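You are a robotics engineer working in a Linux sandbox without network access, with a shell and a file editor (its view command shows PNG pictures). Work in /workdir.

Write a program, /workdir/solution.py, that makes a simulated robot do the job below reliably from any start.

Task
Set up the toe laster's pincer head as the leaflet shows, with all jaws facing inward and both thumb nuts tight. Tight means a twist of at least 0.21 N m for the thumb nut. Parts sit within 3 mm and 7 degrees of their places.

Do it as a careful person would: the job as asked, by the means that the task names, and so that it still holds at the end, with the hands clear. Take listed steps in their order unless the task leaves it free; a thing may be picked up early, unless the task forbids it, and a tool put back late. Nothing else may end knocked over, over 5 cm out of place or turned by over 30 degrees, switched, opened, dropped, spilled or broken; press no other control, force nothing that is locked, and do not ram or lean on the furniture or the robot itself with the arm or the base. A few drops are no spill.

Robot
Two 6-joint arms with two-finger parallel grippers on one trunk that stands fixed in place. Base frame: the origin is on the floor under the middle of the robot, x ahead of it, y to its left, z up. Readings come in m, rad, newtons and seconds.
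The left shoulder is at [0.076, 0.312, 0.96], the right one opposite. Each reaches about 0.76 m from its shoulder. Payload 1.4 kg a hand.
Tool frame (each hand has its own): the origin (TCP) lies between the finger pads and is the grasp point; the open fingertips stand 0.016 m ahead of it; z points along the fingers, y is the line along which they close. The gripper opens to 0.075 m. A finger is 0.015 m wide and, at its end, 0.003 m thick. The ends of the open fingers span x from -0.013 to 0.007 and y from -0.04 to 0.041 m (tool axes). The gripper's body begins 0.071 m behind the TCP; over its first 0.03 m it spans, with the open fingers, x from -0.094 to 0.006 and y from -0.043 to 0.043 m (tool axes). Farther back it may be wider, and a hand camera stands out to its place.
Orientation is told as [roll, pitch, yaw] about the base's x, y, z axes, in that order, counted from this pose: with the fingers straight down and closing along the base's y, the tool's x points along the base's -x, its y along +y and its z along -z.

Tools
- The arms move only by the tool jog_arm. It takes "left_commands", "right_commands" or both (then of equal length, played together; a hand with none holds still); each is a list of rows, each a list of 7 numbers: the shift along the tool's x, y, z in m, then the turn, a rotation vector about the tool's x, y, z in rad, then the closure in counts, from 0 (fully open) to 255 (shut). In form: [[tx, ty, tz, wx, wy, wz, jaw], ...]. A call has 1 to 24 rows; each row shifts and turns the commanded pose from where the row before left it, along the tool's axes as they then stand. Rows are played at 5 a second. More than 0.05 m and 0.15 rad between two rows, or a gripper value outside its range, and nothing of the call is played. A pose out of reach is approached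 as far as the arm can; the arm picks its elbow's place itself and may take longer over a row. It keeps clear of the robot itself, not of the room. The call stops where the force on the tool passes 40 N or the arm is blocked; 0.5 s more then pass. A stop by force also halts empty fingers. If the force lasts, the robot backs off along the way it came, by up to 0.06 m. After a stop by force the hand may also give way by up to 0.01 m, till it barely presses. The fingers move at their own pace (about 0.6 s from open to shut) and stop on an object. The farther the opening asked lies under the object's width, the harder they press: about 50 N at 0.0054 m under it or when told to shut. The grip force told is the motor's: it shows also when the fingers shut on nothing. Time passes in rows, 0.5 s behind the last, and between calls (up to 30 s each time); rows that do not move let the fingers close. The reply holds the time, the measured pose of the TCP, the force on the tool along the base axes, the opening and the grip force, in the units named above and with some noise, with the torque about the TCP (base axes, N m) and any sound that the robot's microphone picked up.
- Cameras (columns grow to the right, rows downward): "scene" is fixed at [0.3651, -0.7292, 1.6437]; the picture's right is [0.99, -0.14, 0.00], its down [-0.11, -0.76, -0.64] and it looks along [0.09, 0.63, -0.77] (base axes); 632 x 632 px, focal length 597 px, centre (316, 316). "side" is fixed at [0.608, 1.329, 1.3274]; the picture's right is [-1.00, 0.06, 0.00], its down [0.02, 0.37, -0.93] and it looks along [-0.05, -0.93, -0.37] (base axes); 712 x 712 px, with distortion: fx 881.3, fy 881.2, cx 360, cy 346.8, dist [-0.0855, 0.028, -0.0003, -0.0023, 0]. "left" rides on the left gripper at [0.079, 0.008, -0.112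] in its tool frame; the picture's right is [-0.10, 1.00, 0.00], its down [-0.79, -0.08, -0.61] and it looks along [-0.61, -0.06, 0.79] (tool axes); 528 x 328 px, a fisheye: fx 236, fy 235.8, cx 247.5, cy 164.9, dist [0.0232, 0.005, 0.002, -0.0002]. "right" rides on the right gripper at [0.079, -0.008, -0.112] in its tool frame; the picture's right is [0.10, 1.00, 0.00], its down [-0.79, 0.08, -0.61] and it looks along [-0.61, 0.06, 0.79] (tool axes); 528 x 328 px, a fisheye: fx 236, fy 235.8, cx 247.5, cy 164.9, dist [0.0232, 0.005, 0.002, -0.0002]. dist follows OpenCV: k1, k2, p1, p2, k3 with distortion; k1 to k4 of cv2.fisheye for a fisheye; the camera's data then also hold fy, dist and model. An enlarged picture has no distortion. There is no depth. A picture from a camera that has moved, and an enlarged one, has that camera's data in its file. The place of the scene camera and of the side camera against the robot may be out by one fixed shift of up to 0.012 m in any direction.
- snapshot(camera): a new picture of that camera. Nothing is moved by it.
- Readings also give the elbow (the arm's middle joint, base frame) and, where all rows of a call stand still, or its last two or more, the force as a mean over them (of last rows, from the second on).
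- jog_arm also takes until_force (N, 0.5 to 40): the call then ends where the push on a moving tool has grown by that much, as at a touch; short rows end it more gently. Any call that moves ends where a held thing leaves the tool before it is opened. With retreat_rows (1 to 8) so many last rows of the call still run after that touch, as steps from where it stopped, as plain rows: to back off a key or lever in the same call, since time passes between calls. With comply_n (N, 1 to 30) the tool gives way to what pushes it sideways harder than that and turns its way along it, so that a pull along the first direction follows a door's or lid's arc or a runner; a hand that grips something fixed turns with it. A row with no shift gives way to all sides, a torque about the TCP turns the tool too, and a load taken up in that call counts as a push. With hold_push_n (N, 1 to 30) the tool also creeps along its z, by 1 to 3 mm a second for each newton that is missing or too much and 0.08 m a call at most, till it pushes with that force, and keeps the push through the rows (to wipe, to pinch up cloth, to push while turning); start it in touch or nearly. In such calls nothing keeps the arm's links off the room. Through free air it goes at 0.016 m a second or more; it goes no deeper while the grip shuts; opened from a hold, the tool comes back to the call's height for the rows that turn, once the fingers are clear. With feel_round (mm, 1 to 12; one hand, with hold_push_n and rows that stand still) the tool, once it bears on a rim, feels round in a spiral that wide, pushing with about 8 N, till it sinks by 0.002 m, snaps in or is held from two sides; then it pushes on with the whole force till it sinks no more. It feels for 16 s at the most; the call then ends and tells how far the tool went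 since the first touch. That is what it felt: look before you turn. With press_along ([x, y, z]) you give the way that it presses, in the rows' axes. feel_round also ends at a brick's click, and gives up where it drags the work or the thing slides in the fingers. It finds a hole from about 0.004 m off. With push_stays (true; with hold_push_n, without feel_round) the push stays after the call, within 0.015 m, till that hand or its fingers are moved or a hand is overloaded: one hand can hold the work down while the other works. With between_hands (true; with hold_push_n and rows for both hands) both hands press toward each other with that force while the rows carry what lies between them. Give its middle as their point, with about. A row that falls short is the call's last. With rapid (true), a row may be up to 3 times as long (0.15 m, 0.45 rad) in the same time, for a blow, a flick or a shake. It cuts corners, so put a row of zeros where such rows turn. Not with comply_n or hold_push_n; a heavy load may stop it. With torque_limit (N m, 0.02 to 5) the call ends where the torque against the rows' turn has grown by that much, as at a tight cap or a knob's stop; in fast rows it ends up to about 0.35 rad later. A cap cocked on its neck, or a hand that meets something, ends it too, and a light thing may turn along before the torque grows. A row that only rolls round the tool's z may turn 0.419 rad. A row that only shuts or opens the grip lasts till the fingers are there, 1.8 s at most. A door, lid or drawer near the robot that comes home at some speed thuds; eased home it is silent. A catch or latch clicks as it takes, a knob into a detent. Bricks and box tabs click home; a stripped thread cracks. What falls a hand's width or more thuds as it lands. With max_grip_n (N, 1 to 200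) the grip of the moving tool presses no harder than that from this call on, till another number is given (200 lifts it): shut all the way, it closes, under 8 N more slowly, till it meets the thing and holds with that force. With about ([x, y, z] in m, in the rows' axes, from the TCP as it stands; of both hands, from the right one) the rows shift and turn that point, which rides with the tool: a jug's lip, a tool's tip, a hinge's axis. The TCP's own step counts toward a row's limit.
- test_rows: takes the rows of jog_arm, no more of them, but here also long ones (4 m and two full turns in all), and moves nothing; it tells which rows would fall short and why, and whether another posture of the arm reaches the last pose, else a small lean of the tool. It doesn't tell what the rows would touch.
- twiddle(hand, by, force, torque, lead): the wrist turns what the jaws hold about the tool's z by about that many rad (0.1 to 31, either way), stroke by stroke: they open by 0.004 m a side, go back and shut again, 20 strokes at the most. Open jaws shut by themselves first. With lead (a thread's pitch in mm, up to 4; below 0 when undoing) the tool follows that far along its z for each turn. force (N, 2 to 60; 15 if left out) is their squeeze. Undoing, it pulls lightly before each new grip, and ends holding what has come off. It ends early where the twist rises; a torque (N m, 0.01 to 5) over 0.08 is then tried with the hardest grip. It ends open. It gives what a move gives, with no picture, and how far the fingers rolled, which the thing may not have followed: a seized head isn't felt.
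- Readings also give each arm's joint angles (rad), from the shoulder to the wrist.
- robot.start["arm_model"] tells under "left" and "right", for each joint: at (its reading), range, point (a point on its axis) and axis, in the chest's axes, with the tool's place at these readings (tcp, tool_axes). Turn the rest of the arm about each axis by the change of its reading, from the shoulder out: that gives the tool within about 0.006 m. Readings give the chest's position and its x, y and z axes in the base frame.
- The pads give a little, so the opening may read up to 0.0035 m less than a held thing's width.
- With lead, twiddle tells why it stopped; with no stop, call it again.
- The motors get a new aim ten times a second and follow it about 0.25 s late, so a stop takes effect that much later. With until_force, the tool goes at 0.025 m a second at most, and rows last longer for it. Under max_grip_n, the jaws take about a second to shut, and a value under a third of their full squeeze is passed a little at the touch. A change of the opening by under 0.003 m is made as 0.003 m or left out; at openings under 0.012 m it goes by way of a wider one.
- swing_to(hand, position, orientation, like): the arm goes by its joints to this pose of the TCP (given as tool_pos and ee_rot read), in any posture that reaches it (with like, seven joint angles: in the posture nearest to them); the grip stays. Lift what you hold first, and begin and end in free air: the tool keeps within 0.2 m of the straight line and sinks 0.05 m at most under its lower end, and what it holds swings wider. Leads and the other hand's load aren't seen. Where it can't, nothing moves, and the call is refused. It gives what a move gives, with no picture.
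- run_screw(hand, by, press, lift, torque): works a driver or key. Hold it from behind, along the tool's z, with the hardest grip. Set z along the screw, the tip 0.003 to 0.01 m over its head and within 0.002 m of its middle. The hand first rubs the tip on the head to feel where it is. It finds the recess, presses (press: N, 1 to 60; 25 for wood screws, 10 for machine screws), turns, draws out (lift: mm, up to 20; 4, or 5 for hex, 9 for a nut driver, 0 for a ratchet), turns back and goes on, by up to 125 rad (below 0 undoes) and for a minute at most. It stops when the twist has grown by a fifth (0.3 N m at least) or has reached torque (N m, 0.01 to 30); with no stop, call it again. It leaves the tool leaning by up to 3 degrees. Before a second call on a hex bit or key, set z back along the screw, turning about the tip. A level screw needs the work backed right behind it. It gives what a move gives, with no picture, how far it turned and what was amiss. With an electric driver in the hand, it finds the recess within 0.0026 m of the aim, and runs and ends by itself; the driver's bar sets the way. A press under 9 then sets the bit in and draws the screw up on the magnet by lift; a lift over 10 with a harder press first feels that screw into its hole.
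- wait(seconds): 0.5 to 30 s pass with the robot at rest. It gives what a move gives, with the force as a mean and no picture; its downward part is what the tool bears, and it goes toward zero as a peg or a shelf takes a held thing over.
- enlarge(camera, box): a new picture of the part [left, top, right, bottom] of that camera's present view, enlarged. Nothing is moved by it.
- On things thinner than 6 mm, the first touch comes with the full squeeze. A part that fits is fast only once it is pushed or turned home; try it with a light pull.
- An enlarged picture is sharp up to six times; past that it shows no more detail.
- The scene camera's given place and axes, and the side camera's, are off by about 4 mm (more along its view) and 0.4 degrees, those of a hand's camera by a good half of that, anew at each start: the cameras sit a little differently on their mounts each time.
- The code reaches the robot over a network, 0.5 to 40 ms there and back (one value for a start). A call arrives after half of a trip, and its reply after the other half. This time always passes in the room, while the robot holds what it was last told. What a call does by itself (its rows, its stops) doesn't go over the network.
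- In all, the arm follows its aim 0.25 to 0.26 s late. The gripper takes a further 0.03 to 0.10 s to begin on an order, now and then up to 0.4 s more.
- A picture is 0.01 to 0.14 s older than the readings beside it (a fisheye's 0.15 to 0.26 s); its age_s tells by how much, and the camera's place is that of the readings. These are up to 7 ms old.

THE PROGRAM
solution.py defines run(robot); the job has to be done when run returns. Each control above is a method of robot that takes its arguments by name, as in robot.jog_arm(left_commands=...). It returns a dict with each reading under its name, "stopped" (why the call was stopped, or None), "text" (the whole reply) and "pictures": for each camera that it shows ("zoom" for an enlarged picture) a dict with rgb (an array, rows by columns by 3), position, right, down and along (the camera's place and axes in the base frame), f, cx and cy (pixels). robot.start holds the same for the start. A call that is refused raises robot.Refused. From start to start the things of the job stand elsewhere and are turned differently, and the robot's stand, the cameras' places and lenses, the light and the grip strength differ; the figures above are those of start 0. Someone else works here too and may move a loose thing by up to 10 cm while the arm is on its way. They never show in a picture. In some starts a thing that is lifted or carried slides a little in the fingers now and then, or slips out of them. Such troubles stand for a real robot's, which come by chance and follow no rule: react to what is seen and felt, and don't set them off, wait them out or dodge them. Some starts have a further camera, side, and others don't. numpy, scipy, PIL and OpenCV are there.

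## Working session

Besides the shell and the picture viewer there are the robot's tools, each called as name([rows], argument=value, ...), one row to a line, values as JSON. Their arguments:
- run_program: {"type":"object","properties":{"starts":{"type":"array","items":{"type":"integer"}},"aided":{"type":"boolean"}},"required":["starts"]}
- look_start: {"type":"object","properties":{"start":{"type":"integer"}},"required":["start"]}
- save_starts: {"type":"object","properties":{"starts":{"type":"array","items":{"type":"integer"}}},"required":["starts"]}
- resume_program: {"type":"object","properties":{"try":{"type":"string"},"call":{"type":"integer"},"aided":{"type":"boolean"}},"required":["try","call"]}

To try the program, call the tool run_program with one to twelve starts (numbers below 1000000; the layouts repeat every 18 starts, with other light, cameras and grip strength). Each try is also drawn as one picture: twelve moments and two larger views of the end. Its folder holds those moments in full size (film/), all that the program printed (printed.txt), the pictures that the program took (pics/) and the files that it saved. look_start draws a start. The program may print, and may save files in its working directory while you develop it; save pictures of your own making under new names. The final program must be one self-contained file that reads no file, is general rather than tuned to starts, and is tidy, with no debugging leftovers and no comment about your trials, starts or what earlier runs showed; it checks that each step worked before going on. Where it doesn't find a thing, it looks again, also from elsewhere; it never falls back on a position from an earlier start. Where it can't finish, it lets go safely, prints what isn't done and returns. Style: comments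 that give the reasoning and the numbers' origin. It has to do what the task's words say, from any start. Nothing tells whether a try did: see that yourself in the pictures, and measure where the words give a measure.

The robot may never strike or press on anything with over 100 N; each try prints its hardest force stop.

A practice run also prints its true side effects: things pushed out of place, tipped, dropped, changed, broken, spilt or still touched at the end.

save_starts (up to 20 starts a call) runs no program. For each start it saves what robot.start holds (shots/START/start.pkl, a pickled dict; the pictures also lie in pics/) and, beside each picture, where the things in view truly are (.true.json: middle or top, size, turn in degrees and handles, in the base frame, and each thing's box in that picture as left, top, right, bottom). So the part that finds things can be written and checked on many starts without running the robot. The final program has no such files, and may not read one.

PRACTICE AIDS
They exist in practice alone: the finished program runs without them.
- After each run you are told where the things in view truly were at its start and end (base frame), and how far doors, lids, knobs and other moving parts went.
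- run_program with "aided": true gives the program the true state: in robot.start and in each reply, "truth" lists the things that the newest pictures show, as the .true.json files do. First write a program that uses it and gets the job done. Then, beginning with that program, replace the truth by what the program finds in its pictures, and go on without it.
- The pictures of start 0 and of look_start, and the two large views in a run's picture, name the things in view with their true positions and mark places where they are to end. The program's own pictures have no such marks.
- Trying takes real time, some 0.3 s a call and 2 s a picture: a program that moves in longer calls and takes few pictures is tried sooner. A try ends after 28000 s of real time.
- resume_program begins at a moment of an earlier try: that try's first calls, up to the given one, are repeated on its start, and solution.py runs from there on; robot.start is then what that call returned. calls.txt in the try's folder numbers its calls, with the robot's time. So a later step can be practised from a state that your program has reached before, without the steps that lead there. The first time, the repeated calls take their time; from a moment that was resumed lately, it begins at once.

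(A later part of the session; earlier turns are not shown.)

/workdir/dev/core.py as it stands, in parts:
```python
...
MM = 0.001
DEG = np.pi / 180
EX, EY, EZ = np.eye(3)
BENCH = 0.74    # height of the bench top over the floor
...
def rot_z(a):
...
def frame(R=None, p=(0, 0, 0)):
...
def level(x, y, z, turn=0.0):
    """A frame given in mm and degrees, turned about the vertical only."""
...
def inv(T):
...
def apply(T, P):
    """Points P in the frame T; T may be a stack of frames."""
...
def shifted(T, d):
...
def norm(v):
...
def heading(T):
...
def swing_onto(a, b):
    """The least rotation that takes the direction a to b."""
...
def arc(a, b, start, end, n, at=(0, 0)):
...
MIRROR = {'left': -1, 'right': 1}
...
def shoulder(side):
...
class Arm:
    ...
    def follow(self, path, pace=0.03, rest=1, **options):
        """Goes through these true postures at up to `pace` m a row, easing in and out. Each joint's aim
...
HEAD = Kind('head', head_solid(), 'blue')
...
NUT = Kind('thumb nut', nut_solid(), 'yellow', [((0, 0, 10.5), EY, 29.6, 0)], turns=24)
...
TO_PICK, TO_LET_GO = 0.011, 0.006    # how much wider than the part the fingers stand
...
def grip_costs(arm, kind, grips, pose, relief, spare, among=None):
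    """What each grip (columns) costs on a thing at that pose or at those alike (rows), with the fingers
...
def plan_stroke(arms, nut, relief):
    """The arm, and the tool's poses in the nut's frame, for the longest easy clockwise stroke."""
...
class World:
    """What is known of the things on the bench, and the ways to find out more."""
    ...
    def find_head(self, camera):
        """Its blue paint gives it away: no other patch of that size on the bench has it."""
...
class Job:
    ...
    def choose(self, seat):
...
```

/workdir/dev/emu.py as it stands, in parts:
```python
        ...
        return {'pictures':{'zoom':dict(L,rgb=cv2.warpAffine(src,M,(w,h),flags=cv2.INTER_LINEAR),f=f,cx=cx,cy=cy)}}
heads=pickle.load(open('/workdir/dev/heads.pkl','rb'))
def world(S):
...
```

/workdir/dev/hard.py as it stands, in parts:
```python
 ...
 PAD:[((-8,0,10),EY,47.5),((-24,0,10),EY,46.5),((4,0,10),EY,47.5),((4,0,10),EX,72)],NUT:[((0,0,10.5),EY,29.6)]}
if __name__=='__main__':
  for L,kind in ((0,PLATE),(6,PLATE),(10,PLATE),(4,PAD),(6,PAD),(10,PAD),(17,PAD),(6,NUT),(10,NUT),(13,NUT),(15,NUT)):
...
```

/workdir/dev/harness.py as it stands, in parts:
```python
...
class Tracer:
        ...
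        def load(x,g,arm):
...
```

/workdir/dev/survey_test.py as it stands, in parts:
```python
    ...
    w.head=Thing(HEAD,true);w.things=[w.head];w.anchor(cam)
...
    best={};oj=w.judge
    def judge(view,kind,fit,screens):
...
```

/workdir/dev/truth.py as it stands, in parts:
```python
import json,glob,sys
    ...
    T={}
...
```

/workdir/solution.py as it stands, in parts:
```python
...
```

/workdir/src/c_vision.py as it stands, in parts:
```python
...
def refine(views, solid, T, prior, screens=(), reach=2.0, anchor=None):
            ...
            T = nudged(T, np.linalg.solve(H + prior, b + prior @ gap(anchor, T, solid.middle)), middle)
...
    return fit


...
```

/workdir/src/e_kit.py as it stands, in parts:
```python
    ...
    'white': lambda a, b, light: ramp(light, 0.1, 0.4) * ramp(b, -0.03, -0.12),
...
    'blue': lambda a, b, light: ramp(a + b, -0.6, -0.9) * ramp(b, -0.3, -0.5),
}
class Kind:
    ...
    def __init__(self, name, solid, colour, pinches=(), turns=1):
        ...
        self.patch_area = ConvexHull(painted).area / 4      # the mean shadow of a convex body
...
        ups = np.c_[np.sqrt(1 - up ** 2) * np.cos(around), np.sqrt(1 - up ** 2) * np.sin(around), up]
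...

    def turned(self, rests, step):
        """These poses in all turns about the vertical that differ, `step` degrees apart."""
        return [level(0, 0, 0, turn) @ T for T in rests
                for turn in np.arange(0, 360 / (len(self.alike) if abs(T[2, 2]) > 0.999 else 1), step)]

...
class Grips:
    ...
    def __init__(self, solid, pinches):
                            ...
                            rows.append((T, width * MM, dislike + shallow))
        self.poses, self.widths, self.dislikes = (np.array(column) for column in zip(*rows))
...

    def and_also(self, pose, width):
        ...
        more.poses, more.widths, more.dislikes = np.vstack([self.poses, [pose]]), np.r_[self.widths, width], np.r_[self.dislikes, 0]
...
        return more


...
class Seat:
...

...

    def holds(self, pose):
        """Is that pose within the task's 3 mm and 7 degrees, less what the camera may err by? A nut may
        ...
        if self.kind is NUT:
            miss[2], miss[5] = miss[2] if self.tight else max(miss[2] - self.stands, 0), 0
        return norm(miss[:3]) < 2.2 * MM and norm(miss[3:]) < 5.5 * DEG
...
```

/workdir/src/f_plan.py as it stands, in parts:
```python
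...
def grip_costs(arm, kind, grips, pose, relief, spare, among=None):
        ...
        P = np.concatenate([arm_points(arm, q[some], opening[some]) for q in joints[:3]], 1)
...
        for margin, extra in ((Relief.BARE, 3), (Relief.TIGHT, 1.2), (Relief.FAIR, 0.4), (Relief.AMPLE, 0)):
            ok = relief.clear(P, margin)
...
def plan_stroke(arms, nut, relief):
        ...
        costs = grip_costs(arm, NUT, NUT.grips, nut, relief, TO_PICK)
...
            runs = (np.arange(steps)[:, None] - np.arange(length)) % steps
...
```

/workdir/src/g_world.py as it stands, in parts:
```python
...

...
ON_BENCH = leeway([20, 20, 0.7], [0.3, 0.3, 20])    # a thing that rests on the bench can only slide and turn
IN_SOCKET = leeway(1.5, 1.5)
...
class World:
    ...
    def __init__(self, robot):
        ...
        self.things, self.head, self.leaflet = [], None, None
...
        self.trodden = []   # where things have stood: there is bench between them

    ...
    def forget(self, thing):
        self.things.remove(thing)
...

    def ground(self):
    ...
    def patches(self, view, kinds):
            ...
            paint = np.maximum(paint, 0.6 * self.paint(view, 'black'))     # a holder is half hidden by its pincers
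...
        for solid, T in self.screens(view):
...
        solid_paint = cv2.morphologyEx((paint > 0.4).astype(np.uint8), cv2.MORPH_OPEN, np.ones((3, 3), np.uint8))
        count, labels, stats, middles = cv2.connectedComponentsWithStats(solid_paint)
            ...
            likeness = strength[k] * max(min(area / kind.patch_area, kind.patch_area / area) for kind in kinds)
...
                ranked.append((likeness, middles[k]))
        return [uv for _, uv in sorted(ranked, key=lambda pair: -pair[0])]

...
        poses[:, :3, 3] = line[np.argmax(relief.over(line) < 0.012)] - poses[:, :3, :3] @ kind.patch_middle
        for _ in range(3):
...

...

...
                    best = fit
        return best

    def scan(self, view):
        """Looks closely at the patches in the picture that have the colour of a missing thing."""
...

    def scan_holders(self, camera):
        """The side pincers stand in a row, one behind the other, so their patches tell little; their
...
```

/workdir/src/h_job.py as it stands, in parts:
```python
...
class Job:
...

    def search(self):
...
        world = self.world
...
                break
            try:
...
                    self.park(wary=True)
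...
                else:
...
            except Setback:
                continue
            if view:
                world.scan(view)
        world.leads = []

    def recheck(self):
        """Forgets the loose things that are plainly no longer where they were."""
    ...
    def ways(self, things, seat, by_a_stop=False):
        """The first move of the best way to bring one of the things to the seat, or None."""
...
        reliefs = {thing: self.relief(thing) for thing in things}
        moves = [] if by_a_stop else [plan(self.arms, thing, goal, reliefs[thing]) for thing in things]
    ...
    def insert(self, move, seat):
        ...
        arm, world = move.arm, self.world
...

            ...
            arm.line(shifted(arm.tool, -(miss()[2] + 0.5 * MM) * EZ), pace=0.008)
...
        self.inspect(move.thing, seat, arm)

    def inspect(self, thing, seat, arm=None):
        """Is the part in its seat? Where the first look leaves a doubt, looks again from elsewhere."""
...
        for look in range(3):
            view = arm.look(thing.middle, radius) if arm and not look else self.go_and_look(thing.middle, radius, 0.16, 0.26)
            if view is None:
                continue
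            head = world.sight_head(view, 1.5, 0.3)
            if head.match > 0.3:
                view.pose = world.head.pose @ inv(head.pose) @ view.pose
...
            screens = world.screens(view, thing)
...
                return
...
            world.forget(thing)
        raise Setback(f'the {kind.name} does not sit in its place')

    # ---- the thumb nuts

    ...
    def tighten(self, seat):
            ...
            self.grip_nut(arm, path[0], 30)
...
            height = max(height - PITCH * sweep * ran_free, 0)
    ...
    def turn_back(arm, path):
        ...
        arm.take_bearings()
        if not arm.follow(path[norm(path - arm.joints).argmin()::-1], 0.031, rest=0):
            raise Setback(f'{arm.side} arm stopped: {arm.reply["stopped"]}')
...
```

```bash
cd /workdir; export OMP_NUM_THREADS=1 OPENBLAS_NUM_THREADS=1
cat > dev/ed.py <<'E'
def sub(p,old,new):
    p='/workdir/src/'+p if '/' not in p else p
    s=open(p).read();assert s.count(old)>=1,(p,old);open(p,'w').write(s.replace(old,new))
def cut(p,a,b,new):
    """replace from the start of a up to (not including) b; b None = end of file"""
    p='/workdir/src/'+p if '/' not in p else p
    s=open(p).read();i=s.index(a);j=len(s) if b is None else s.index(b,i+1);open(p,'w').write(s[:i]+new+s[j:])
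E
cd dev; python3 - <<'E'
from ed import *
sub('c_vision.py','''        match = np.concatenate(match)
        fit = Fit(T, match.mean(), len(match), H)
''','''        # A straight line in the picture fits the long sides of anything, so the edges of the direction
        # that fares worst count as much again as a third of all.
        match, normals = np.concatenate(match), np.vstack([f[3] for f in found])
        facing = (normals @ arc(1, 1, 0, 0.75 * np.pi, 4).T) ** 4 + 0.02
        fit = Fit(T, 0.75 * match.mean() + 0.25 * (match @ facing / facing.sum(0)).min(), len(match), H)
''')
cut('g_world.py',"    def identify(self","    def scan_holders",'''    def identify(self, view, kind, poses, ray, relief, prior, keep):
        """The best fit of a kind whose colour lies on that line of sight. Each of the poses is slid along
        that line till it rests on what is there."""
        if not len(poses):
            return Fit(np.eye(4))
        poses, skin = np.array(poses), kind.solid.skin(7)
        line = view.pose[:3, 3] + np.arange(0.05, 3, 0.002)[:, None] * ray
        poses[:, :3, 3] = line[np.argmax(relief.over(line) < 0.012)] - poses[:, :3, :3] @ kind.patch_middle
        for _ in range(3):
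            gaps = np.percentile(relief.over(apply(poses, skin)), 2, axis=1)
            poses[:, :3, 3] -= gaps[:, None] * ray / ray[2]
        return self.spot(view, kind, list(poses), 4 + 600 * kind.solid.radius, prior=prior, keep=keep)

    def could_rest(self, fit):
        """Does it lie on something, and if it is not flat on the bench, is there something to lean on?"""
        P, relief = apply(fit.pose, fit.kind.solid.skin(4)), Relief(self.solids())
        lowest = np.percentile(relief.over(P), 1)
        flat = max(T[2, :3] @ fit.pose[2, :3] for T in fit.kind.rests) > np.cos(7 * DEG) and abs(P[:, 2].min() - BENCH) < 4 * MM
        return flat or (-12 * MM < lowest < 4 * MM and not Relief(self.solids(), 0).clear(P, (6, 5)) and P[:, 2].min() < UNKNOWN + 0.02)

    def examine(self, view, kinds, ray):
        """Which of the kinds lies on that line of sight, and how? Most things stand upright on the bench.
        Only a hand camera is near enough to tell the height of one that doesn't, by its size."""
        bench, relief, loose = Relief([]), Relief(self.solids()), leeway(6, 10)
        trials = [(lambda kind: kind.turned(kind.rests[:1], 6 if kind.solid.radius > 0.07 else 15), bench, ON_BENCH, 5),
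                  (lambda kind: kind.turned(kind.rests[1:], 6 if kind.solid.radius > 0.07 else 15), bench, ON_BENCH, 5)]
        if view.camera in self.arms:
            trials += [(lambda kind: kind.turned(kind.rests, 15), relief, loose, 6), (lambda kind: kind.askew, relief, loose, 16)]
        best = Fit(np.eye(4))
        for poses, ground, prior, keep in trials:
            for kind in kinds if best.score < 0.62 else ():
                fit = self.identify(view, kind, poses(kind), ray, ground, prior, keep)
                if prior is loose and fit.score:
                    fit = self.spot(view, kind, [fit.pose], 1, prior=loose)
                # Freedom to tilt makes any fit a little better, so it has to win clearly.
                if fit.score > best.score * (1.1 if prior is loose else 1) and self.could_rest(fit):
                    best = fit
        return best

    def scan(self, view):
        """Looks closely at the patches in the picture that have the colour of a missing thing."""
        for colour in ('wood', 'green', 'cream', 'red', 'yellow', 'black'):
            if colour == 'black':
                self.scan_holders(view.camera)
            tried = []
            # A black patch is most likely a pincer in a holder, as long as one of those is missing.
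            while len(tried) < 3 and not (colour == 'black' and HOLDER in self.missing()):
                kinds = [kind for kind in self.missing() if kind.colour == colour]
                patches = [uv for uv in (kinds and self.patches(view, kinds)) if all(norm(uv - t) > 4 for t in tried)]
                if not patches:
                    break
                at = view.on_level(patches[0], BENCH + 0.015)
                close = view.camera.look(at, 1.5 * max(kind.solid.radius for kind in kinds) + 0.01)
                fit = self.examine(close, kinds, view.rays(patches[0])) if close else Fit(np.eye(4))
                if fit.score > FOUND and (view.camera in self.arms or fit.pose[2, 2] > 0.99 or fit.kind is PLATE):
                    self.things.append(Thing(fit.kind, fit.pose))
                else:
                    tried.append(patches[0])
                    self.leads.append((colour, at, 0.3 + 3 * fit.score))
        shown = view.within(view.project(BENCH_CELLS), 20) & ~hidden(BENCH_CELLS, view.pose[:3, 3], self.screens(view))
        self.unseen[shown] *= 0.2

    def likeliest_place(self):
        """Where to look next for what is missing: at a lead, or on bench that no picture has shown."""
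        colours = [kind.colour for kind in self.missing()]
        self.leads = sorted((lead for lead in self.leads if lead[0] in colours), key=lambda lead: lead[2])
        # Parts are laid out round the head, where the arms reach.
        reach = np.min([norm((BENCH_CELLS - shoulder(side))[:, :2]) for side in MIRROR], 0)
        odds = self.unseen * ramp(reach, 0.72, 0.55) * (Relief(self.solids()).over(BENCH_CELLS) > 0)
        odds *= ramp(norm(BENCH_CELLS - self.head.middle), 0.62, 0.2)
        around = np.exp(-norm(BENCH_CELLS[:, None] - BENCH_CELLS) ** 2 / 0.06 ** 2) @ odds * (odds > 0.3 * odds.max())
        if self.leads and self.leads[-1][2] > min(around.max() / 4, 0.9):
            at = self.leads[-1][1]
            self.leads = [lead for lead in self.leads if norm(lead[1] - at) > 0.05]
            return at
        self.unseen[around.argmax()] *= 0.2
        return BENCH_CELLS[around.argmax()]

''')
sub('g_world.py',"        self.leads.append((thing.kind.colour, np.r_[thing.middle[:2], BENCH]))\n",'''        self.leads.append((thing.kind.colour, np.r_[thing.middle[:2], BENCH + 0.015], 2))
        self.unseen = np.maximum(self.unseen, 0.1 + ramp(norm((BENCH_CELLS - thing.middle)[:, :2]), 0.25, 0.08))
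''')
sub('g_world.py',"        self.leads = []     # (colour, place): where a missing thing was last, or a patch that no shape has fitted\n",
"""        self.leads = []     # (colour, place, weight): where a thing was last, or a patch that no shape has fitted
        self.unseen = np.ones(len(BENCH_CELLS))
""")
sub('g_world.py',"ON_BENCH = leeway(","""BENCH_CELLS = np.mgrid[0.16:0.8:0.025, -0.7:0.71:0.025, BENCH + 0.012:1].reshape(3, -1).T
UNKNOWN = BENCH + 0.085     # no loose part is taller: the height to keep to while some are not found
ON_BENCH = leeway(""")
sub('g_world.py','''            if likeness > 0.06 and 0.1 < at[0] < 0.9 and abs(at[1]) < 0.85:
''','''            # The floor and the next bench have such colours too; this bench is told by what lies round the patch.
            ring = np.round(middles[k] + arc(1, 1, 0, 6, 24) * (np.sqrt(stats[k, 4]) + 0.015 * view.scale(at))).astype(int)
            ring = ring[view.within(ring, 0)]
            if likeness > 0.06 and 0.12 < at[0] < 0.9 and abs(at[1]) < 0.8 and familiar[ring[:, 1], ring[:, 0]].sum() > 7:
''')
sub('g_world.py','''        for solid, T in self.screens(view):
            if solid in COLOUR_OF and COLOUR_OF[solid] not in (colour, 'white') and colour not in ('wood', 'black'):
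                continue
            mask = view.silhouette(solid, T).astype(np.uint8)
            paint[cv2.dilate(mask, np.ones((5, 5), np.uint8)) > 0] = 0
''','''        familiar = self.paint(view, 'bench') > 0.5
        for solid, T in self.screens(view):
            mask, known = view.silhouette(solid, T), COLOUR_OF.get(solid)
            familiar |= mask & (known is not None)
            # The robot and the leaflet have all kinds of colours; grey steel passes for cream or wood.
            if known in (None, 'white', colour) or (known == 'blue' and colour == 'wood'):
                paint[cv2.dilate(mask.astype(np.uint8), np.ones((5, 5), np.uint8)) > 0] = 0
''')
sub('e_kit.py',"    'blue':","    'bench': lambda a, b, light: ramp(np.hypot(a, b), 0.1, 0.06),\n    'blue':")
sub('e_kit.py','''
    def turned(self, rests, step):''','''        # All attitudes, some 20 degrees apart; a spiral spreads a hundred evenly over the sphere.
        up, around = np.linspace(0.99, -0.99, 100), 2.4 * np.arange(100)
        if turns > 2:
            up, around = np.cos(np.arange(10, 180, 12) * DEG), 0
        ups = np.c_[np.sqrt(1 - up ** 2) * np.cos(around), np.sqrt(1 - up ** 2) * np.sin(around), up]
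        self.askew = self.turned([frame(swing_onto(u, EZ)) for u in ups], 20) if pinches else []

    def turned(self, rests, step):''')
sub('e_kit.py',"(len(self.alike) if abs(T[2, 2]) > 0.99 else 1)","(len(self.alike) if abs(T[2, 2]) > 0.999 else 1)")
sub('h_job.py',"UNKNOWN = BENCH + 0.085  # no loose part is taller: the height to keep to while some are not found\n","")
cut('h_job.py',"    def search(self):","    def recheck",'''    def search(self):
        """Looks for all that is missing: with the scene camera, and then close up from place to place."""
        world = self.world
        for look in range(15):
            if not world.missing():
                break
            try:
                # Where a thing was lost is looked at first: only a hand camera can tell how it has fallen.
                if look == bool(world.leads):
                    self.park(wary=True)
                    view = world.cameras[0].whole()
                else:
                    view = self.go_and_look(world.likeliest_place(), 0.2, 0.22, 0.32)
            except Setback:
                continue
            if view:
                world.scan(view)
        world.leads = []

''')
sub('h_job.py','''        for look in range(15):
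            if not world.missing():''','''        from_afar = int(bool(world.leads))
        for look in range(15):
            if not world.missing():''')
sub('h_job.py',"if look == bool(world.leads):","if look == from_afar:")
cut('h_job.py',"    def inspect(self","    # ---- the thumb nuts",'''    def inspect(self, thing, seat, arm=None):
        """Is the part in its seat? Where the first look leaves a doubt, looks again from elsewhere."""
        world, kind = self.world, thing.kind
        radius, place = max(kind.solid.radius + 0.02, 0.09), world.head.pose @ seat.pose
        for look in range(3):
            view = arm.look(thing.middle, radius) if arm and not look else self.go_and_look(thing.middle, radius, 0.16, 0.26)
            if view is None:
                continue
            head = world.sight_head(view, 1.5, 0.3)
            if head.match > 0.3:
                view.pose = world.head.pose @ inv(head.pose) @ view.pose
            # Once on its peg or in its socket, it can only be too high or, a pincer, face the wrong way.
            screens = world.screens(view, thing)
            fit = max((world.judge(view, kind, refine([view], kind.solid, shifted(place @ level(0, 0, 0, turn), height * MM * EZ),
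                                                      leeway([0.3, 0.3, 4], 1), screens), screens)
                       for turn in (0, 180)[:1 + (kind in PINCERS)] for height in (0, 3, 6, 10, 14)), key=lambda fit: fit.match)
            thing.pose = fit.pose if fit.match > 0.5 else thing.pose
            if fit.match > 0.5 and fit.points > 40 and seat.holds(inv(world.head.pose) @ fit.pose):
                thing.seat, seat.thing = seat, thing
                return
        thing.seat = seat.thing = None
        seat.tight = False
        if fit.match < 0.5:
            world.forget(thing)
        raise Setback(f'the {kind.name} does not sit in its place')

''')
sub('h_job.py',"        radius, place = max(kind.solid.radius + 0.02, 0.09), world.head.pose @ seat.pose\n","        radius, place, fit = max(kind.solid.radius + 0.02, 0.09), world.head.pose @ seat.pose, Fit(thing.pose)\n")
sub('e_kit.py',"max(miss[2] - self.stands, 0), 0","max(miss[2] - self.stands, 0), 0")
sub('e_kit.py','''    def holds(self, pose):''','''    def goal(self, head):
        """Where the part is to be let go."""
        return shifted(head @ self.pose, self.stands * EZ)

    def holds(self, pose):''')
sub('h_job.py',"world, goal = self.world, self.world.head.pose @ seat.pose\n        reliefs","world, goal = self.world, seat.goal(self.world.head.pose)\n        reliefs")
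sub('h_job.py',"place, head = inv(world.head.pose) @ move.end, world.head.pose","place, head = inv(world.head.pose) @ shifted(move.end, -seat.stands * EZ), world.head.pose")
sub('h_job.py',"self.let_go(arm, shifted(move.end, seat.stands * EZ), TO_LET_GO)","self.let_go(arm, move.end, TO_LET_GO)")
sub('f_plan.py',"for length in range(4, steps // 2 + 2):","for length in range(4, steps // 2 + 1):      # 165 degrees at most: that fits in one call")
sub('h_job.py',"ran_free = arm.follow(path, 0.03, torque_limit=0.15)","ran_free = arm.follow(path, 0.031, rest=0, torque_limit=0.15)")
sub('h_job.py',"path[norm(path - arm.joints).argmin()::-1], 0.04)","path[norm(path - arm.joints).argmin()::-1], 0.031, rest=0)")
sub('f_plan.py','''        for margin, extra in ((Relief.BARE, 3),''','''        # A grip that the hand has already is not given up for a graze.
        kept = some[grips.in_hand[k[1][some]] & relief.clear(P, (0, -1.5))]
        costs[k[0][kept], k[1][kept]] = cost[kept] + 4
        for margin, extra in ((Relief.BARE, 3),''')
sub('e_kit.py',"(np.array(column) for column in zip(*rows))\n","(np.array(column) for column in zip(*rows))\n        self.in_hand = np.zeros(len(rows), bool)\n")
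sub('e_kit.py',"        return more\n","        more.in_hand = np.r_[self.in_hand, True]\n        return more\n")
sub('/workdir/dev/survey_test.py',"    v=cam.whole();lf=w.sight_leaflet(v)\n    if lf.score>.2: w.things.append(Thing(LEAFLET,lf.pose))\n","    w.leaflet=Thing(LEAFLET,true@level(140,0,0));w.things.append(w.leaflet);ok=w.sight_leaflet(cam);v=cam.whole();lf=Fit(w.leaflet.pose);lf.score=ok\n")
E
python3 build.py; (python3 survey_test.py 36 38 39 40 42 43 > /tmp/a.txt 2>&1 & python3 survey_test.py 45 46 47 49 52 53 > /tmp/b.txt 2>&1; wait); cat /tmp/a.txt /tmp/b.txt | sed 's/leaf.* n / /'
```

```text
36 scene head 0.85 8mm  19 12s scores pn55 wp74 wp82 is78 te61 tu61 cr56 ls69 cr62 tu47 sd66 sd66 sd65 ['no pincer holder', 'no side pincer']
38 scene head 0.83 7mm  18 10s scores pn78 pn85 wp76 wp79 is76 te62 ls79 cr54 tu58 tu51 cr65 sd72 sd71 sd66 sd71 []
39 scene head 0.31 66mm  19 9s scores pn50 wp77 wp77 te67 tu72 cr64 tu67 ls75 ['pinc!13mm/0°(s0.51)', 'no corner pincer', 'no insole pad', 'no pincer holder', 'no side pincer', 'no side pincer', 'no side pincer', 'no side pincer']
40 scene head 0.85 6mm  18 9s scores pn84 pn87 wp82 wp78 is85 te58 ls67 tu62 cr64 tu63 cr58 sd69 sd68 sd66 sd73 []
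42 scene head 0.80 7mm  19 10s scores pn85 wp77 wp78 te61 ls75 tu69 cr64 cr71 sd70 ['no insole pad', 'no pincer holder', 'no side pincer', 'no side pincer', 'no side pincer', 'no thumb nut']
43 scene head 0.85 8mm  18 10s scores pn84 pn76 wp74 wp77 is84 te63 ls69 tu54 cr56 tu55 sd75 sd69 sd68 sd66 ['no corner pincer']
45 scene head 0.77 5mm  18 10s scores pn85 pn69 wp83 wp84 is74 te63 tu61 ls76 tu64 cr61 sd75 sd69 sd66 sd65 ['no corner pincer']
46 scene head 0.87 11mm  18 9s scores pn85 pn86 wp85 wp79 is87 te69 ls72 cr70 cr58 tu56 tu58 sd75 sd74 sd71 sd71 []
47 scene head 0.85 10mm  18 9s scores pn88 pn76 wp83 wp79 is80 te54 ls80 cr60 tu65 tu60 cr62 sd76 sd71 sd69 sd71 []
49 scene head 0.58 14mm  16 10s scores wp84 wp76 is85 cr55 ls66 tu72 tu57 ['no corner pincer', 'no pincer holder', 'no pincer holder', 'no side pincer', 'no side pincer', 'no side pincer', 'no side pincer', 'no toe pincer']
52 scene head 0.86 7mm  16 8s scores pn85 wp83 wp84 is82 te65 ls72 tu58 tu73 sd67 ['no corner pincer', 'no corner pincer', 'no pincer holder', 'no side pincer', 'no side pincer', 'no side pincer']
53 scene head 0.85 6mm  18 11s scores pn70 pn78 wp85 wp78 is77 te54 cr56 cr63 tu58 tu67 ls58 sd72 sd70 sd72 sd70 []
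```

```bash
cd /workdir/dev; export OMP_NUM_THREADS=1 OPENBLAS_NUM_THREADS=1
cat > t.py <<'E'
from emu import *
out={}
class R(FakeRobot):
    def enlarge(s,camera,box): return {'pictures':{'zoom':s.start['pictures'][camera]}}
for L in range(18):
    res=[]
    for S in (L,L+18):
        w=World(R(S));true=frame(None,(*heads[L][:2,3],BENCH));w.head=Thing(HEAD,true);w.leaflet=Thing(LEAFLET,true@level(140,0,0));w.things=[w.head,w.leaflet]
        cam=w.cameras[0];hf=w.find_head(cam)
        if hf.match>.5: cam.pose=shifted(cam.pose,(true-hf.pose)[:3,3])
        ok=w.sight_leaflet(cam);res.append('%.2f %d %s %d'%(hf.match,ok,(w.leaflet.pose[:2,3]/MM).round(),heading(w.leaflet.pose)/DEG))
        if ok and hf.match>.5: out[L]=frame(rot_z(heading(w.leaflet.pose)),(*w.leaflet.pose[:2,3],BENCH))
    print(L,res)
pickle.dump(out,open('leaflets.pkl','wb'))
E
python3 t.py
cat > plan_test.py <<'E'
from util import *
heads=pickle.load(open('/workdir/dev/heads.pkl','rb'));leaflets=pickle.load(open('/workdir/dev/leaflets.pkl','rb'))
def fake_job(L):
    job=Job(FakeRobot(L));w=job.world
    w.head=Thing(HEAD,frame(None,(*heads[L][:2,3],BENCH)));w.leaflet=Thing(LEAFLET,leaflets[L])
    w.things=[w.head,w.leaflet]+[t for t in things_from(layout_truth(L)) if t.kind is not LEAFLET]
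    return job
def play(job,seat):
    s='';w=job.world
    for it in range(6):
        try: m=job.choose(seat)
        except Setback as e:
            t=[t for t in w.things if t.kind is seat.kind and not t.seat and (t.kind is not PLATE or t.pose[2,2]*seat.pose[2,2]>0)]
            if not t: return s+'none'
            t=t[0];rel=job.relief(t)
            s+='FAIL'+str([[int(np.isfinite(grip_costs(a,t.kind,t.kind.grips,p,rel,sp)).sum()) for a in job.arms] for p,sp in ((t.pose,TO_PICK),(seat.goal(w.head.pose),TO_LET_GO))]).replace(' ','')
            t.pose=w.head.pose@seat.pose;t.seat=seat;seat.thing=t;return s
        tl=lambda T:np.degrees(np.arccos(-(T@m.grip)[2,2]))
        s+=f"{m.arm.side[0].upper()}{m.cost:.1f}"+('p' if type(m).__name__=='Push' else f'/{tl(m.end):.0f}')
        m.thing.pose=m.end
        if m.last:
            m.thing.seat=seat;seat.thing=m.thing
            if seat.kind is NUT:
                a,st=plan_stroke(job.arms,w.head.pose@seat.pose,job.relief(m.thing));s+='~%s%d'%(a.side[0],len(st)) if a else '~NONE'
            return s
        s+='>'
    return s
if __name__=='__main__':
  for L in map(int,sys.argv[1:]):
    t0=time.time();job=fake_job(L)
    print(f'{L}: '+' '.join(seat.kind.name.split()[0][:2]+':'+play(job,seat) for seat in job.world.seats),f'{time.time()-t0:.0f}s',flush=True)
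E
(python3 plan_test.py 0 1 2 3 4 5 6 7 8 > /tmp/a.txt 2>&1 & python3 plan_test.py 9 10 11 12 13 14 15 16 17 > /tmp/b.txt 2>&1; wait); cat /tmp/a.txt /tmp/b.txt
```

```text
0 ['0.86 1 [817. -50.] 2', '0.87 1 [816. -59.] 1']
1 ['0.87 1 [644.  59.] 6', '0.88 1 [644.  61.] 6']
2 ['0.79 1 [ 677. -161.] -8', '0.88 1 [ 670. -175.] -7']
3 ['0.76 1 [ 613. -126.] 2', '0.81 1 [ 609. -137.] 0']
4 ['0.86 1 [ 640. -210.] -8', '0.89 1 [ 644. -222.] -9']
5 ['0.87 1 [564.  58.] -3', '0.89 1 [563.  32.] -2']
6 ['0.87 1 [ 754. -157.] 4', '0.89 1 [ 753. -154.] 4']
7 ['0.86 1 [ 689. -103.] 3', '0.87 1 [ 690. -102.] 3']
8 ['0.78 1 [675. -61.] 6', '0.85 1 [671. -64.] 5']
9 ['0.87 1 [633. -11.] -4', '0.88 1 [627.  -9.] -3']
10 ['0.72 1 [ 781. -144.] 3', '0.77 1 [ 782. -147.] 3']
11 ['0.73 1 [638. -64.] 5', '0.86 1 [633. -68.] 4']
12 ['0.86 1 [680.  -3.] 0', '0.82 1 [686.   3.] 0']
13 ['0.87 1 [620. -73.] 4', '0.79 1 [625. -67.] 4']
14 ['0.85 1 [600. -66.] 13', '0.81 1 [599. -58.] 14']
15 ['0.88 1 [ 639. -113.] 9', '0.89 1 [ 643. -104.] 10']
16 ['0.85 1 [717. 121.] -9', '0.78 1 [720. 115.] -10']
17 ['0.88 1 [ 727. -313.] 8', '0.85 1 [ 725. -312.] 7']
0: to:R4.3/45 co:R5.4/45 co:L7.5/10>R4.4/36 si:L4.4/45 si:R3.6/36 si:L6.3/0>R3.3/29 si:L4.1/45 in:R3.9/30 la:R0.1/10 wi:FAIL[[0,0],[11,1]] wi:R2.6/20 th:R2.9/40~l9 th:L4.0/50~r9 11s
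1: to:R0.1/10 co:L1.4/0 co:R3.6/10 si:L0.6/0 si:R0.6/0 si:L3.0/0>L0.0/0 si:L0.2/0 in:L1.8/10 la:R1.1/0 wi:L2.1/0 wi:R1.8/0 th:L0.7/10~l12 th:R0.6/0~r12 15s
2: to:R3.8/30>R0.3/20 co:R3.8/29 co:L5.9/30>R2.4/10 si:R0.7/10 si:R0.0/0 si:R0.4/10 si:R3.6/36 in:L4.0/30 la:R0.3/20 wi:L2.5/20 wi:R2.0/0 th:L0.9/10~l10 th:L3.6/50~r12 10s
3: to:R0.1/0 co:R4.0/29 co:L4.4/0>R1.4/0 si:R0.0/0 si:R0.0/0 si:R0.0/0 si:R3.2/20>R0.0/0 in:L2.0/20 la:R0.0/0 wi:L6.4/0>L2.0/0 wi:R1.8/0 th:R0.6/0~l12 th:L2.9/30~r12 14s
4: to:R0.0/0 co:R1.4/0 co:R4.4/0>R1.4/0 si:R0.0/0 si:R0.7/10 si:R1.3/30 si:R3.6/36 in:FAIL[[0,0],[9,32]] la:R1.1/0 wi:L2.5/20 wi:R1.8/0 th:R0.6/0~r12 th:R0.9/10~r12 10s
5: to:R0.1/10 co:L3.0/10 co:R4.2/20 si:R0.2/0 si:L0.9/20 si:L3.0/0>R0.0/0 si:L3.4/10>R0.3/20 in:L5.3/0>L1.8/10 la:R1.1/0 wi:L2.1/0 wi:R1.8/0 th:L0.6/0~l12 th:R0.7/10~r12 18s
6: to:R0.3/20 co:R2.8/10 co:L6.0/40>R2.1/10 si:R0.7/10 si:R0.9/20 si:R1.1/20 si:R3.5/29 in:FAIL[[0,0],[9,36]] la:R0.1/10 wi:FAIL[[0,0],[16,22]] wi:R2.1/0 th:L2.2/10~r11 th:FAIL[[0,0],[72,1440]] 9s
7: to:R3.3/20>R0.1/10 co:R3.7/24 co:FAIL[[0,0],[11,32]] si:R0.3/0 si:R0.0/0 si:R0.2/0 si:R1.7/20 in:L7.5/30>L2.4/20 la:R5.0/40>R0.1/10 wi:L6.7/0>L2.3/10 wi:R1.8/0 th:L0.7/0~l12 th:R3.9/50~r12 13s
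8: to:R1.1/30 co:R3.8/29 co:L4.3/29 si:R0.3/0 si:R0.0/0 si:R0.4/0 si:R3.6/36 in:L6.0/10>R2.0/20 la:R0.7/10 wi:L6.7/0>L2.3/10 wi:R1.8/0 th:R0.7/10~l12 th:R0.6/0~r12 12s
9: to:R0.0/0 co:R3.6/22 co:L4.0/24 si:R0.0/0 si:R0.0/0 si:R0.5/0 si:R3.5/29 in:L5.4/0>L1.9/10 la:R3.9/30>R0.0/0 wi:L2.0/0 wi:R1.8/0 th:L0.6/0~l12 th:R0.6/0~r12 11s
10: to:R4.1/0>R0.7/30 co:R3.8/29 co:L6.9/0>R3.8/29 si:R1.3/30 si:R3.2/29 si:L3.1/0>R0.1/10 si:L3.9/36 in:FAIL[[0,0],[8,25]] la:R1.2/10 wi:L11.0/30>L5.0/40 wi:R2.3/10 th:R2.3/20~l9 th:FAIL[[0,0],[100,1250]] 16s
11: to:R0.1/10 co:R3.7/24 co:L13.7/53>R1.7/10 si:R0.2/0 si:R0.1/0 si:R0.7/10 si:L3.6/20>R0.3/20 in:L5.3/0>L1.8/10 la:R0.6/0 wi:L6.2/0>L1.8/0 wi:R1.8/0 th:R0.9/10~l12 th:R1.3/10~r12 15s
12: to:R0.4/10 co:R4.2/22 co:L4.3/29 si:R0.3/0 si:R0.0/0 si:R0.7/10 si:L1.8/30 in:R3.6/20 la:R0.1/0 wi:L2.3/10 wi:R1.8/0 th:R0.7/10~l12 th:L2.9/40~r12 7s
13: to:FAIL[[0,0],[36,49]] co:L2.7/10 co:L3.6/22 si:R0.2/0 si:R0.1/0 si:R0.0/0 si:L0.7/10 in:L3.2/0 la:R0.2/10 wi:L6.6/0>L1.8/0 wi:R1.8/0 th:R0.9/10~l12 th:FAIL[[0,0],[384,1472]] 13s
14: to:R0.5/0 co:R3.7/24 co:L4.4/0>R1.4/0 si:R0.0/0 si:R0.0/0 si:R0.0/0 si:R1.5/0 in:L7.1/20>R1.8/10 la:R0.0/0 wi:L2.3/10 wi:R1.8/0 th:R2.1/20~r12 th:R3.5/10~r12 13s
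15: to:L0.8/30 co:L1.4/0 co:R1.4/0 si:L0.6/0 si:R0.6/0 si:L3.7/29 si:L0.2/0 in:L5.3/0>L1.8/10 la:R1.1/0 wi:L3.1/10 wi:R1.8/0 th:L1.4/10~l12 th:FAIL[[0,0],[602,1426]] 13s
16: to:R3.2/29 co:R3.8/29 co:L3.6/22 si:L0.2/0 si:R0.2/0 si:R2.5/40 si:L1.1/20 in:L2.1/20 la:R0.3/20 wi:L7.8/20>L2.3/10 wi:R2.3/10 th:L0.7/0~l12 th:R3.6/50~r12 7s
17: to:R4.2/40>R0.1/10 co:R3.8/29 co:L5.0/0>R2.0/10 si:R0.1/0 si:R0.7/0 si:R0.7/10 si:R3.2/29 in:FAIL[[0,0],[7,38]] la:R1.2/10 wi:L3.4/40 wi:R2.3/10 th:R0.7/10~r12 th:R0.8/10~r12 10s
```

```bash
cd /workdir; wc -l src/*; cat dev/build.py; cat src/a_geom.py
```

```text
   265 src/a_geom.py
   103 src/b_models.py
   210 src/c_vision.py
   364 src/d_arm.py
   165 src/e_kit.py
   229 src/f_plan.py
   328 src/g_world.py
   502 src/h_job.py
  2166 total
import glob,sys
def build(out='/workdir/dev/core.py',extra=''):
    s=''.join(open(f).read() for f in sorted(glob.glob('/workdir/src/[a-z]_*.py')))
    open(out,'w').write(s+extra)
if __name__=='__main__':
    build()
    if len(sys.argv)>1 and sys.argv[1]=='final': build('/workdir/solution.py')
"""Sets up the toe laster's pincer head in the leaflet's order.

Every part is known by its shape. The cameras find it by laying that shape over their pictures; the
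head, which is bolted down, doubles as the gauge that shows how far the arms' readings are out. A
planner picks the arm and the grip, with a stop on the bench where no one grip serves both ends.
"""
import copy

import cv2
import numpy as np
from numpy.lib.stride_tricks import sliding_window_view
from scipy.spatial import ConvexHull
from scipy.spatial.transform import Rotation

MM = 0.001
DEG = np.pi / 180
EX, EY, EZ = np.eye(3)
BENCH = 0.74    # height of the bench top over the floor


# ================================================================ frames

def rot(vector):
    return Rotation.from_rotvec(vector).as_matrix()


def rot_z(a):
    c, s = np.cos(a), np.sin(a)
    return np.array([[c, -s, 0], [s, c, 0], [0, 0, 1]])


def frame(R=None, p=(0, 0, 0)):
    T = np.eye(4)
    if R is not None:
        T[:3, :3] = R
    T[:3, 3] = p
    return T


def level(x, y, z, turn=0.0):
    """A frame given in mm and degrees, turned about the vertical only."""
    return frame(rot_z(turn * DEG), np.array([x, y, z]) * MM)


def inv(T):
    return frame(T[:3, :3].T, -T[:3, :3].T @ T[:3, 3])


def apply(T, P):
    """Points P in the frame T; T may be a stack of frames."""
    if T.ndim == 2:
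        return np.asarray(P) @ T[:3, :3].T + T[:3, 3]
    return P @ np.swapaxes(T[..., :3, :3], -1, -2) + T[..., None, :3, 3]


def shifted(T, d):
    T = T.copy()
    T[..., :3, 3] += d
    return T


def nudged(T, x, about=None):
    """T turned by x[3:] about a point (its origin if none) and shifted by x[:3], in the parent's axes."""
    about = T[:3, 3] if about is None else about
    R = rot(x[3:6])
    return frame(R, about + x[:3] - R @ about) @ T


def gap(A, B, point=(0, 0, 0)):
    """The nudge that takes B to A, told for a point that rides with them."""
    return np.r_[apply(A, point) - apply(B, point), Rotation.from_matrix(A[:3, :3] @ B[:3, :3].T).as_rotvec()]


def norm(v):
    return np.linalg.norm(v, axis=-1)


def unit(v):
    return v / (norm(v)[..., None] + 1e-12)


def heading(T):
    return np.arctan2(T[1, 0] - T[0, 1], T[0, 0] + T[1, 1])


def swing_onto(a, b):
    """The least rotation that takes the direction a to b."""
    a, b = unit(np.asarray(a, float)), unit(np.asarray(b, float))
    axis = np.cross(a, b)
    if norm(axis) < 1e-6:
        axis = np.cross(a, EY if abs(a[1]) < 0.9 else EX) * 1e-6
    return rot(unit(axis) * np.arccos(np.clip(a @ b, -1, 1)))


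# ================================================================ solids

def box_ring(w, d, at=(0, 0), turn=0.0, corner=0.0):
    """Outline of a w by d rectangle, with rounded corners if asked."""
    pts = []
    for k, (sx, sy) in enumerate([(1, 1), (-1, 1), (-1, -1), (1, -1)]):
        for a in (np.linspace(0, 1, 6) + k) * np.pi / 2 if corner else [0]:
            pts.append([sx * (w / 2 - corner) + corner * np.cos(a), sy * (d / 2 - corner) + corner * np.sin(a)])
    return np.array(pts) @ rot_z(turn * DEG)[:2, :2].T + at


def span(x0, x1, y0, y1):
    return box_ring(abs(x1 - x0), abs(y1 - y0), ((x0 + x1) / 2, (y0 + y1) / 2))


def arc(a, b, start, end, n, at=(0, 0)):
    t = np.linspace(start, end, n)
    return np.c_[a * np.cos(t), b * np.sin(t)] + at


def circle(d, at=(0, 0), n=20):
    return arc(d / 2, d / 2, 0, 2 * np.pi, n + 1, at)[:-1]


def strung(A, B, step):
    """Evenly spaced points on the lines from A to B, and the line of each."""
    count = np.maximum(1, np.round(norm(B - A) / step).astype(int))
    line = np.repeat(np.arange(len(A)), count)
    part = (np.arange(len(line)) - np.repeat(np.cumsum(count) - count, count) + 0.5) / count[line]
    return A[line] + part[:, None] * (B - A)[line], line


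class Prism:
    """An outline (mm) with holes, drawn out along z from z0 to z1 and then set in place by pose.

    taper: the upper end's outline, where it differs (convex outlines only). fillet: radius of
    rounded edges. hide: the edges that are not to be looked for ('b'ottom, 't'op, 's'ide).
    painted: it has the colour by which its thing is known."""

    def __init__(self, outline, z0, z1, painted=True, holes=(), pose=None, taper=None, fillet=0.0, hide=''):
        def oriented(ring, sign):
            ring = np.asarray(ring, float) * MM
            area = np.sum(ring[:, 0] * np.roll(ring[:, 1], -1) - ring[:, 1] * np.roll(ring[:, 0], -1))
            return ring if area * sign > 0 else ring[::-1]
        self.low = [oriented(outline, 1)] + [oriented(h, -1) for h in holes]
        self.high = self.low if taper is None else [oriented(taper, 1)]
        self.z0, self.z1, self.painted = z0 * MM, z1 * MM, painted
        self.pose = np.eye(4) if pose is None else pose
        self.back = inv(self.pose)
        self.fillet, self.hide = fillet * MM, hide
        self.a = np.vstack(self.low)
        self.b = np.vstack([np.roll(r, -1, 0) for r in self.low])
        ends = np.vstack([self.lifted(self.low[0], self.z0), self.lifted(self.high[0], self.z1)])
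        self.lo, self.hi = ends.min(0), ends.max(0)
        self.corners = apply(self.pose, ends)
        self.convex = cv2.isContourConvex((self.low[0] / MM).astype(np.float32))
        self.planes = None if taper is None else np.unique(ConvexHull(ends).equations.round(7), axis=0)

    @staticmethod
    def lifted(ring, z):
        return np.c_[ring, np.full(len(ring), z)]

    def edges(self):
        """Rows of: both ends, the normals of the two faces that meet there, the fillet, painted."""
        rows = [np.zeros((0, 14))]
        for low, high in zip(self.low, self.high):
            A, B = self.lifted(low, self.z0), self.lifted(high, self.z1)
            A2, B2 = np.roll(A, -1, 0), np.roll(B, -1, 0)
            wall = unit(np.cross(unit(A2 - A), B - A))
            up = np.tile(EZ, (len(A), 1))
            for tag, row in (('b', [A, A2, wall, -up]), ('t', [B, B2, wall, up]),
                             ('s', [A, B, wall, np.roll(wall, 1, 0)])):
                if tag not in self.hide:
                    rows.append(np.c_[apply(self.pose, row[0]), apply(self.pose, row[1]),
                                      row[2] @ self.pose[:3, :3].T, row[3] @ self.pose[:3, :3].T,
                                      np.full(len(A), 0 if tag == 'b' else self.fillet),
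                                      np.full(len(A), self.painted)])
        return np.vstack(rows)

    def skin(self, step):
        """Points all over the surface, about `step` apart; holes count as filled."""
        pts = []
        for t in np.linspace(0, 1, int(np.ceil((self.z1 - self.z0) / step)) + 1):
            ring = self.lifted(self.low[0] + t * (self.high[0] - self.low[0]), self.z0 + t * (self.z1 - self.z0))
            pts += [strung(ring, np.roll(ring, -1, 0), step)[0]] + ([ring] if len(ring) < 8 else [])
            if t in (0, 1):
                grid = np.mgrid[self.lo[0] + step / 2:self.hi[0]:step, self.lo[1] + step / 2:self.hi[1]:step]
                grid = grid.reshape(2, -1).T
                pts.append(self.lifted(grid[inside(grid, ring[:, :2], np.roll(ring[:, :2], -1, 0))], ring[0, 2]))
        return apply(self.pose, np.vstack(pts))

    def blocks(self, P, eye):
        """For each point: does this prism lie between it and the eye?"""
        P = apply(self.back, P)
        V = apply(self.back, eye) - P + 1e-12
        if self.planes is not None:
            rate = V @ self.planes[:, :3].T + 1e-15
            t = -(P @ self.planes[:, :3].T + self.planes[:, 3]) / rate
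            return np.where(rate < 0, t, 0).max(1).clip(0) < np.where(rate > 0, t, 1).min(1).clip(None, 1)
        t0, t1 = (self.lo - P) / V, (self.hi - P) / V
        ta, tb = np.minimum(t0, t1).max(1).clip(0), np.maximum(t0, t1).min(1).clip(None, 1)
        hit = ta < tb
        k = np.flatnonzero(hit)
        if len(k):
            q0, q1 = P[k, :2] + ta[k, None] * V[k, :2], P[k, :2] + tb[k, None] * V[k, :2]
            d, e = q1 - q0, self.b - self.a
            wx, wy = self.a[:, 0] - q0[:, :1], self.a[:, 1] - q0[:, 1:]
            det = d[:, :1] * e[:, 1] - d[:, 1:] * e[:, 0] + 1e-18
            t, u = (wx * e[:, 1] - wy * e[:, 0]) / det, (wx * d[:, 1:] - wy * d[:, :1]) / det
            hit[k] = ((t > 0) & (t < 1) & (u >= 0) & (u <= 1)).any(1) | inside((q0 + q1) / 2, self.a, self.b)
        return hit


def inside(Q, a, b):
    """Which of the points Q lie within the outline whose sides run from a to b."""
    x, y = Q[:, :1], Q[:, 1:2]
    crossed = (a[:, 1] > y) != (b[:, 1] > y)
    at = a[:, 0] + (y - a[:, 1]) * (b[:, 0] - a[:, 0]) / (b[:, 1] - a[:, 1] + 1e-15)
    return (crossed & (x < at)).sum(1) % 2 == 1


class Solid:
    """A union of prisms, with points strung along its edges every `step` mm. Broken edges show
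    `bevel` mm inside the sharp ones."""

    def __init__(self, prisms, step=1.5, bevel=0.0):
        self.prisms, self.bevel = prisms, bevel * MM
        rows = np.vstack([p.edges() for p in prisms])
        self.P, line = strung(rows[:, :3], rows[:, 3:6], step * MM)
        rows = rows[line]
        self.along = unit(rows[:, 3:6] - rows[:, :3])
        self.n1, self.n2, self.fillet, self.painted = rows[:, 6:9], rows[:, 9:12], rows[:, 12], rows[:, 13] > 0
        # Faces that meet at under 25 degrees are a curved wall: they show an edge only in outline.
        self.sharp = ((self.n1 * self.n2).sum(1) < np.cos(25 * DEG)) & (self.fillet == 0)
        self.corners = np.vstack([p.corners for p in prisms])
        self.middle = (self.corners.min(0) + self.corners.max(0)) / 2
        self.radius = norm(self.corners - self.middle).max()
        self.skins = {}

    def skin(self, step):
        if step not in self.skins:
            self.skins[step] = np.vstack([p.skin(step * MM) for p in self.prisms])
        return self.skins[step]

    def blocks(self, P, eye):
        hit = np.zeros(len(P), bool)
        ray = unit(P - eye)
        k = np.flatnonzero(norm(np.cross(ray, self.middle - eye)) < self.radius)
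        for prism in self.prisms:
            if len(k):
                hit[k] = prism.blocks(P[k], eye)
                k = k[~hit[k]]
        return hit

    def seen_from(self, eye, every=1):
        """The edge points that show from there: indices, places, and the way out of the solid across
        the line of sight (zero for a crease that has the solid on both sides)."""
        k = np.arange(0, len(self.P), every)
        V = unit(eye - self.P[k])
        f1, f2 = (self.n1[k] * V).sum(1) > 0, (self.n2[k] * V).sum(1) > 0
        shows = (f1 != f2) | (f1 & f2 & self.sharp[k])
        k, V, outline = k[shows], V[shows], (f1 != f2)[shows]
        both = self.n1[k] + self.n2[k]
        shows = ~self.blocks(self.P[k] + 0.25 * MM * unit(both) + 0.3 * MM * V, eye)
        k, V, outline, both = k[shows], V[shows], outline[shows], both[shows]
        # On a rounded edge the outline lies where the line of sight grazes the rounding.
        out = unit(np.cross(self.along[k], V))
        out *= np.sign((out * both).sum(1))[:, None]
        centre = both / (1 + (self.n1[k] * self.n2[k]).sum(1))[:, None].clip(0.2)
        P = self.P[k] + self.fillet[k, None] * (out - centre) - self.bevel * (both - unit(both))
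        return k, P, out * outline[:, None]
```

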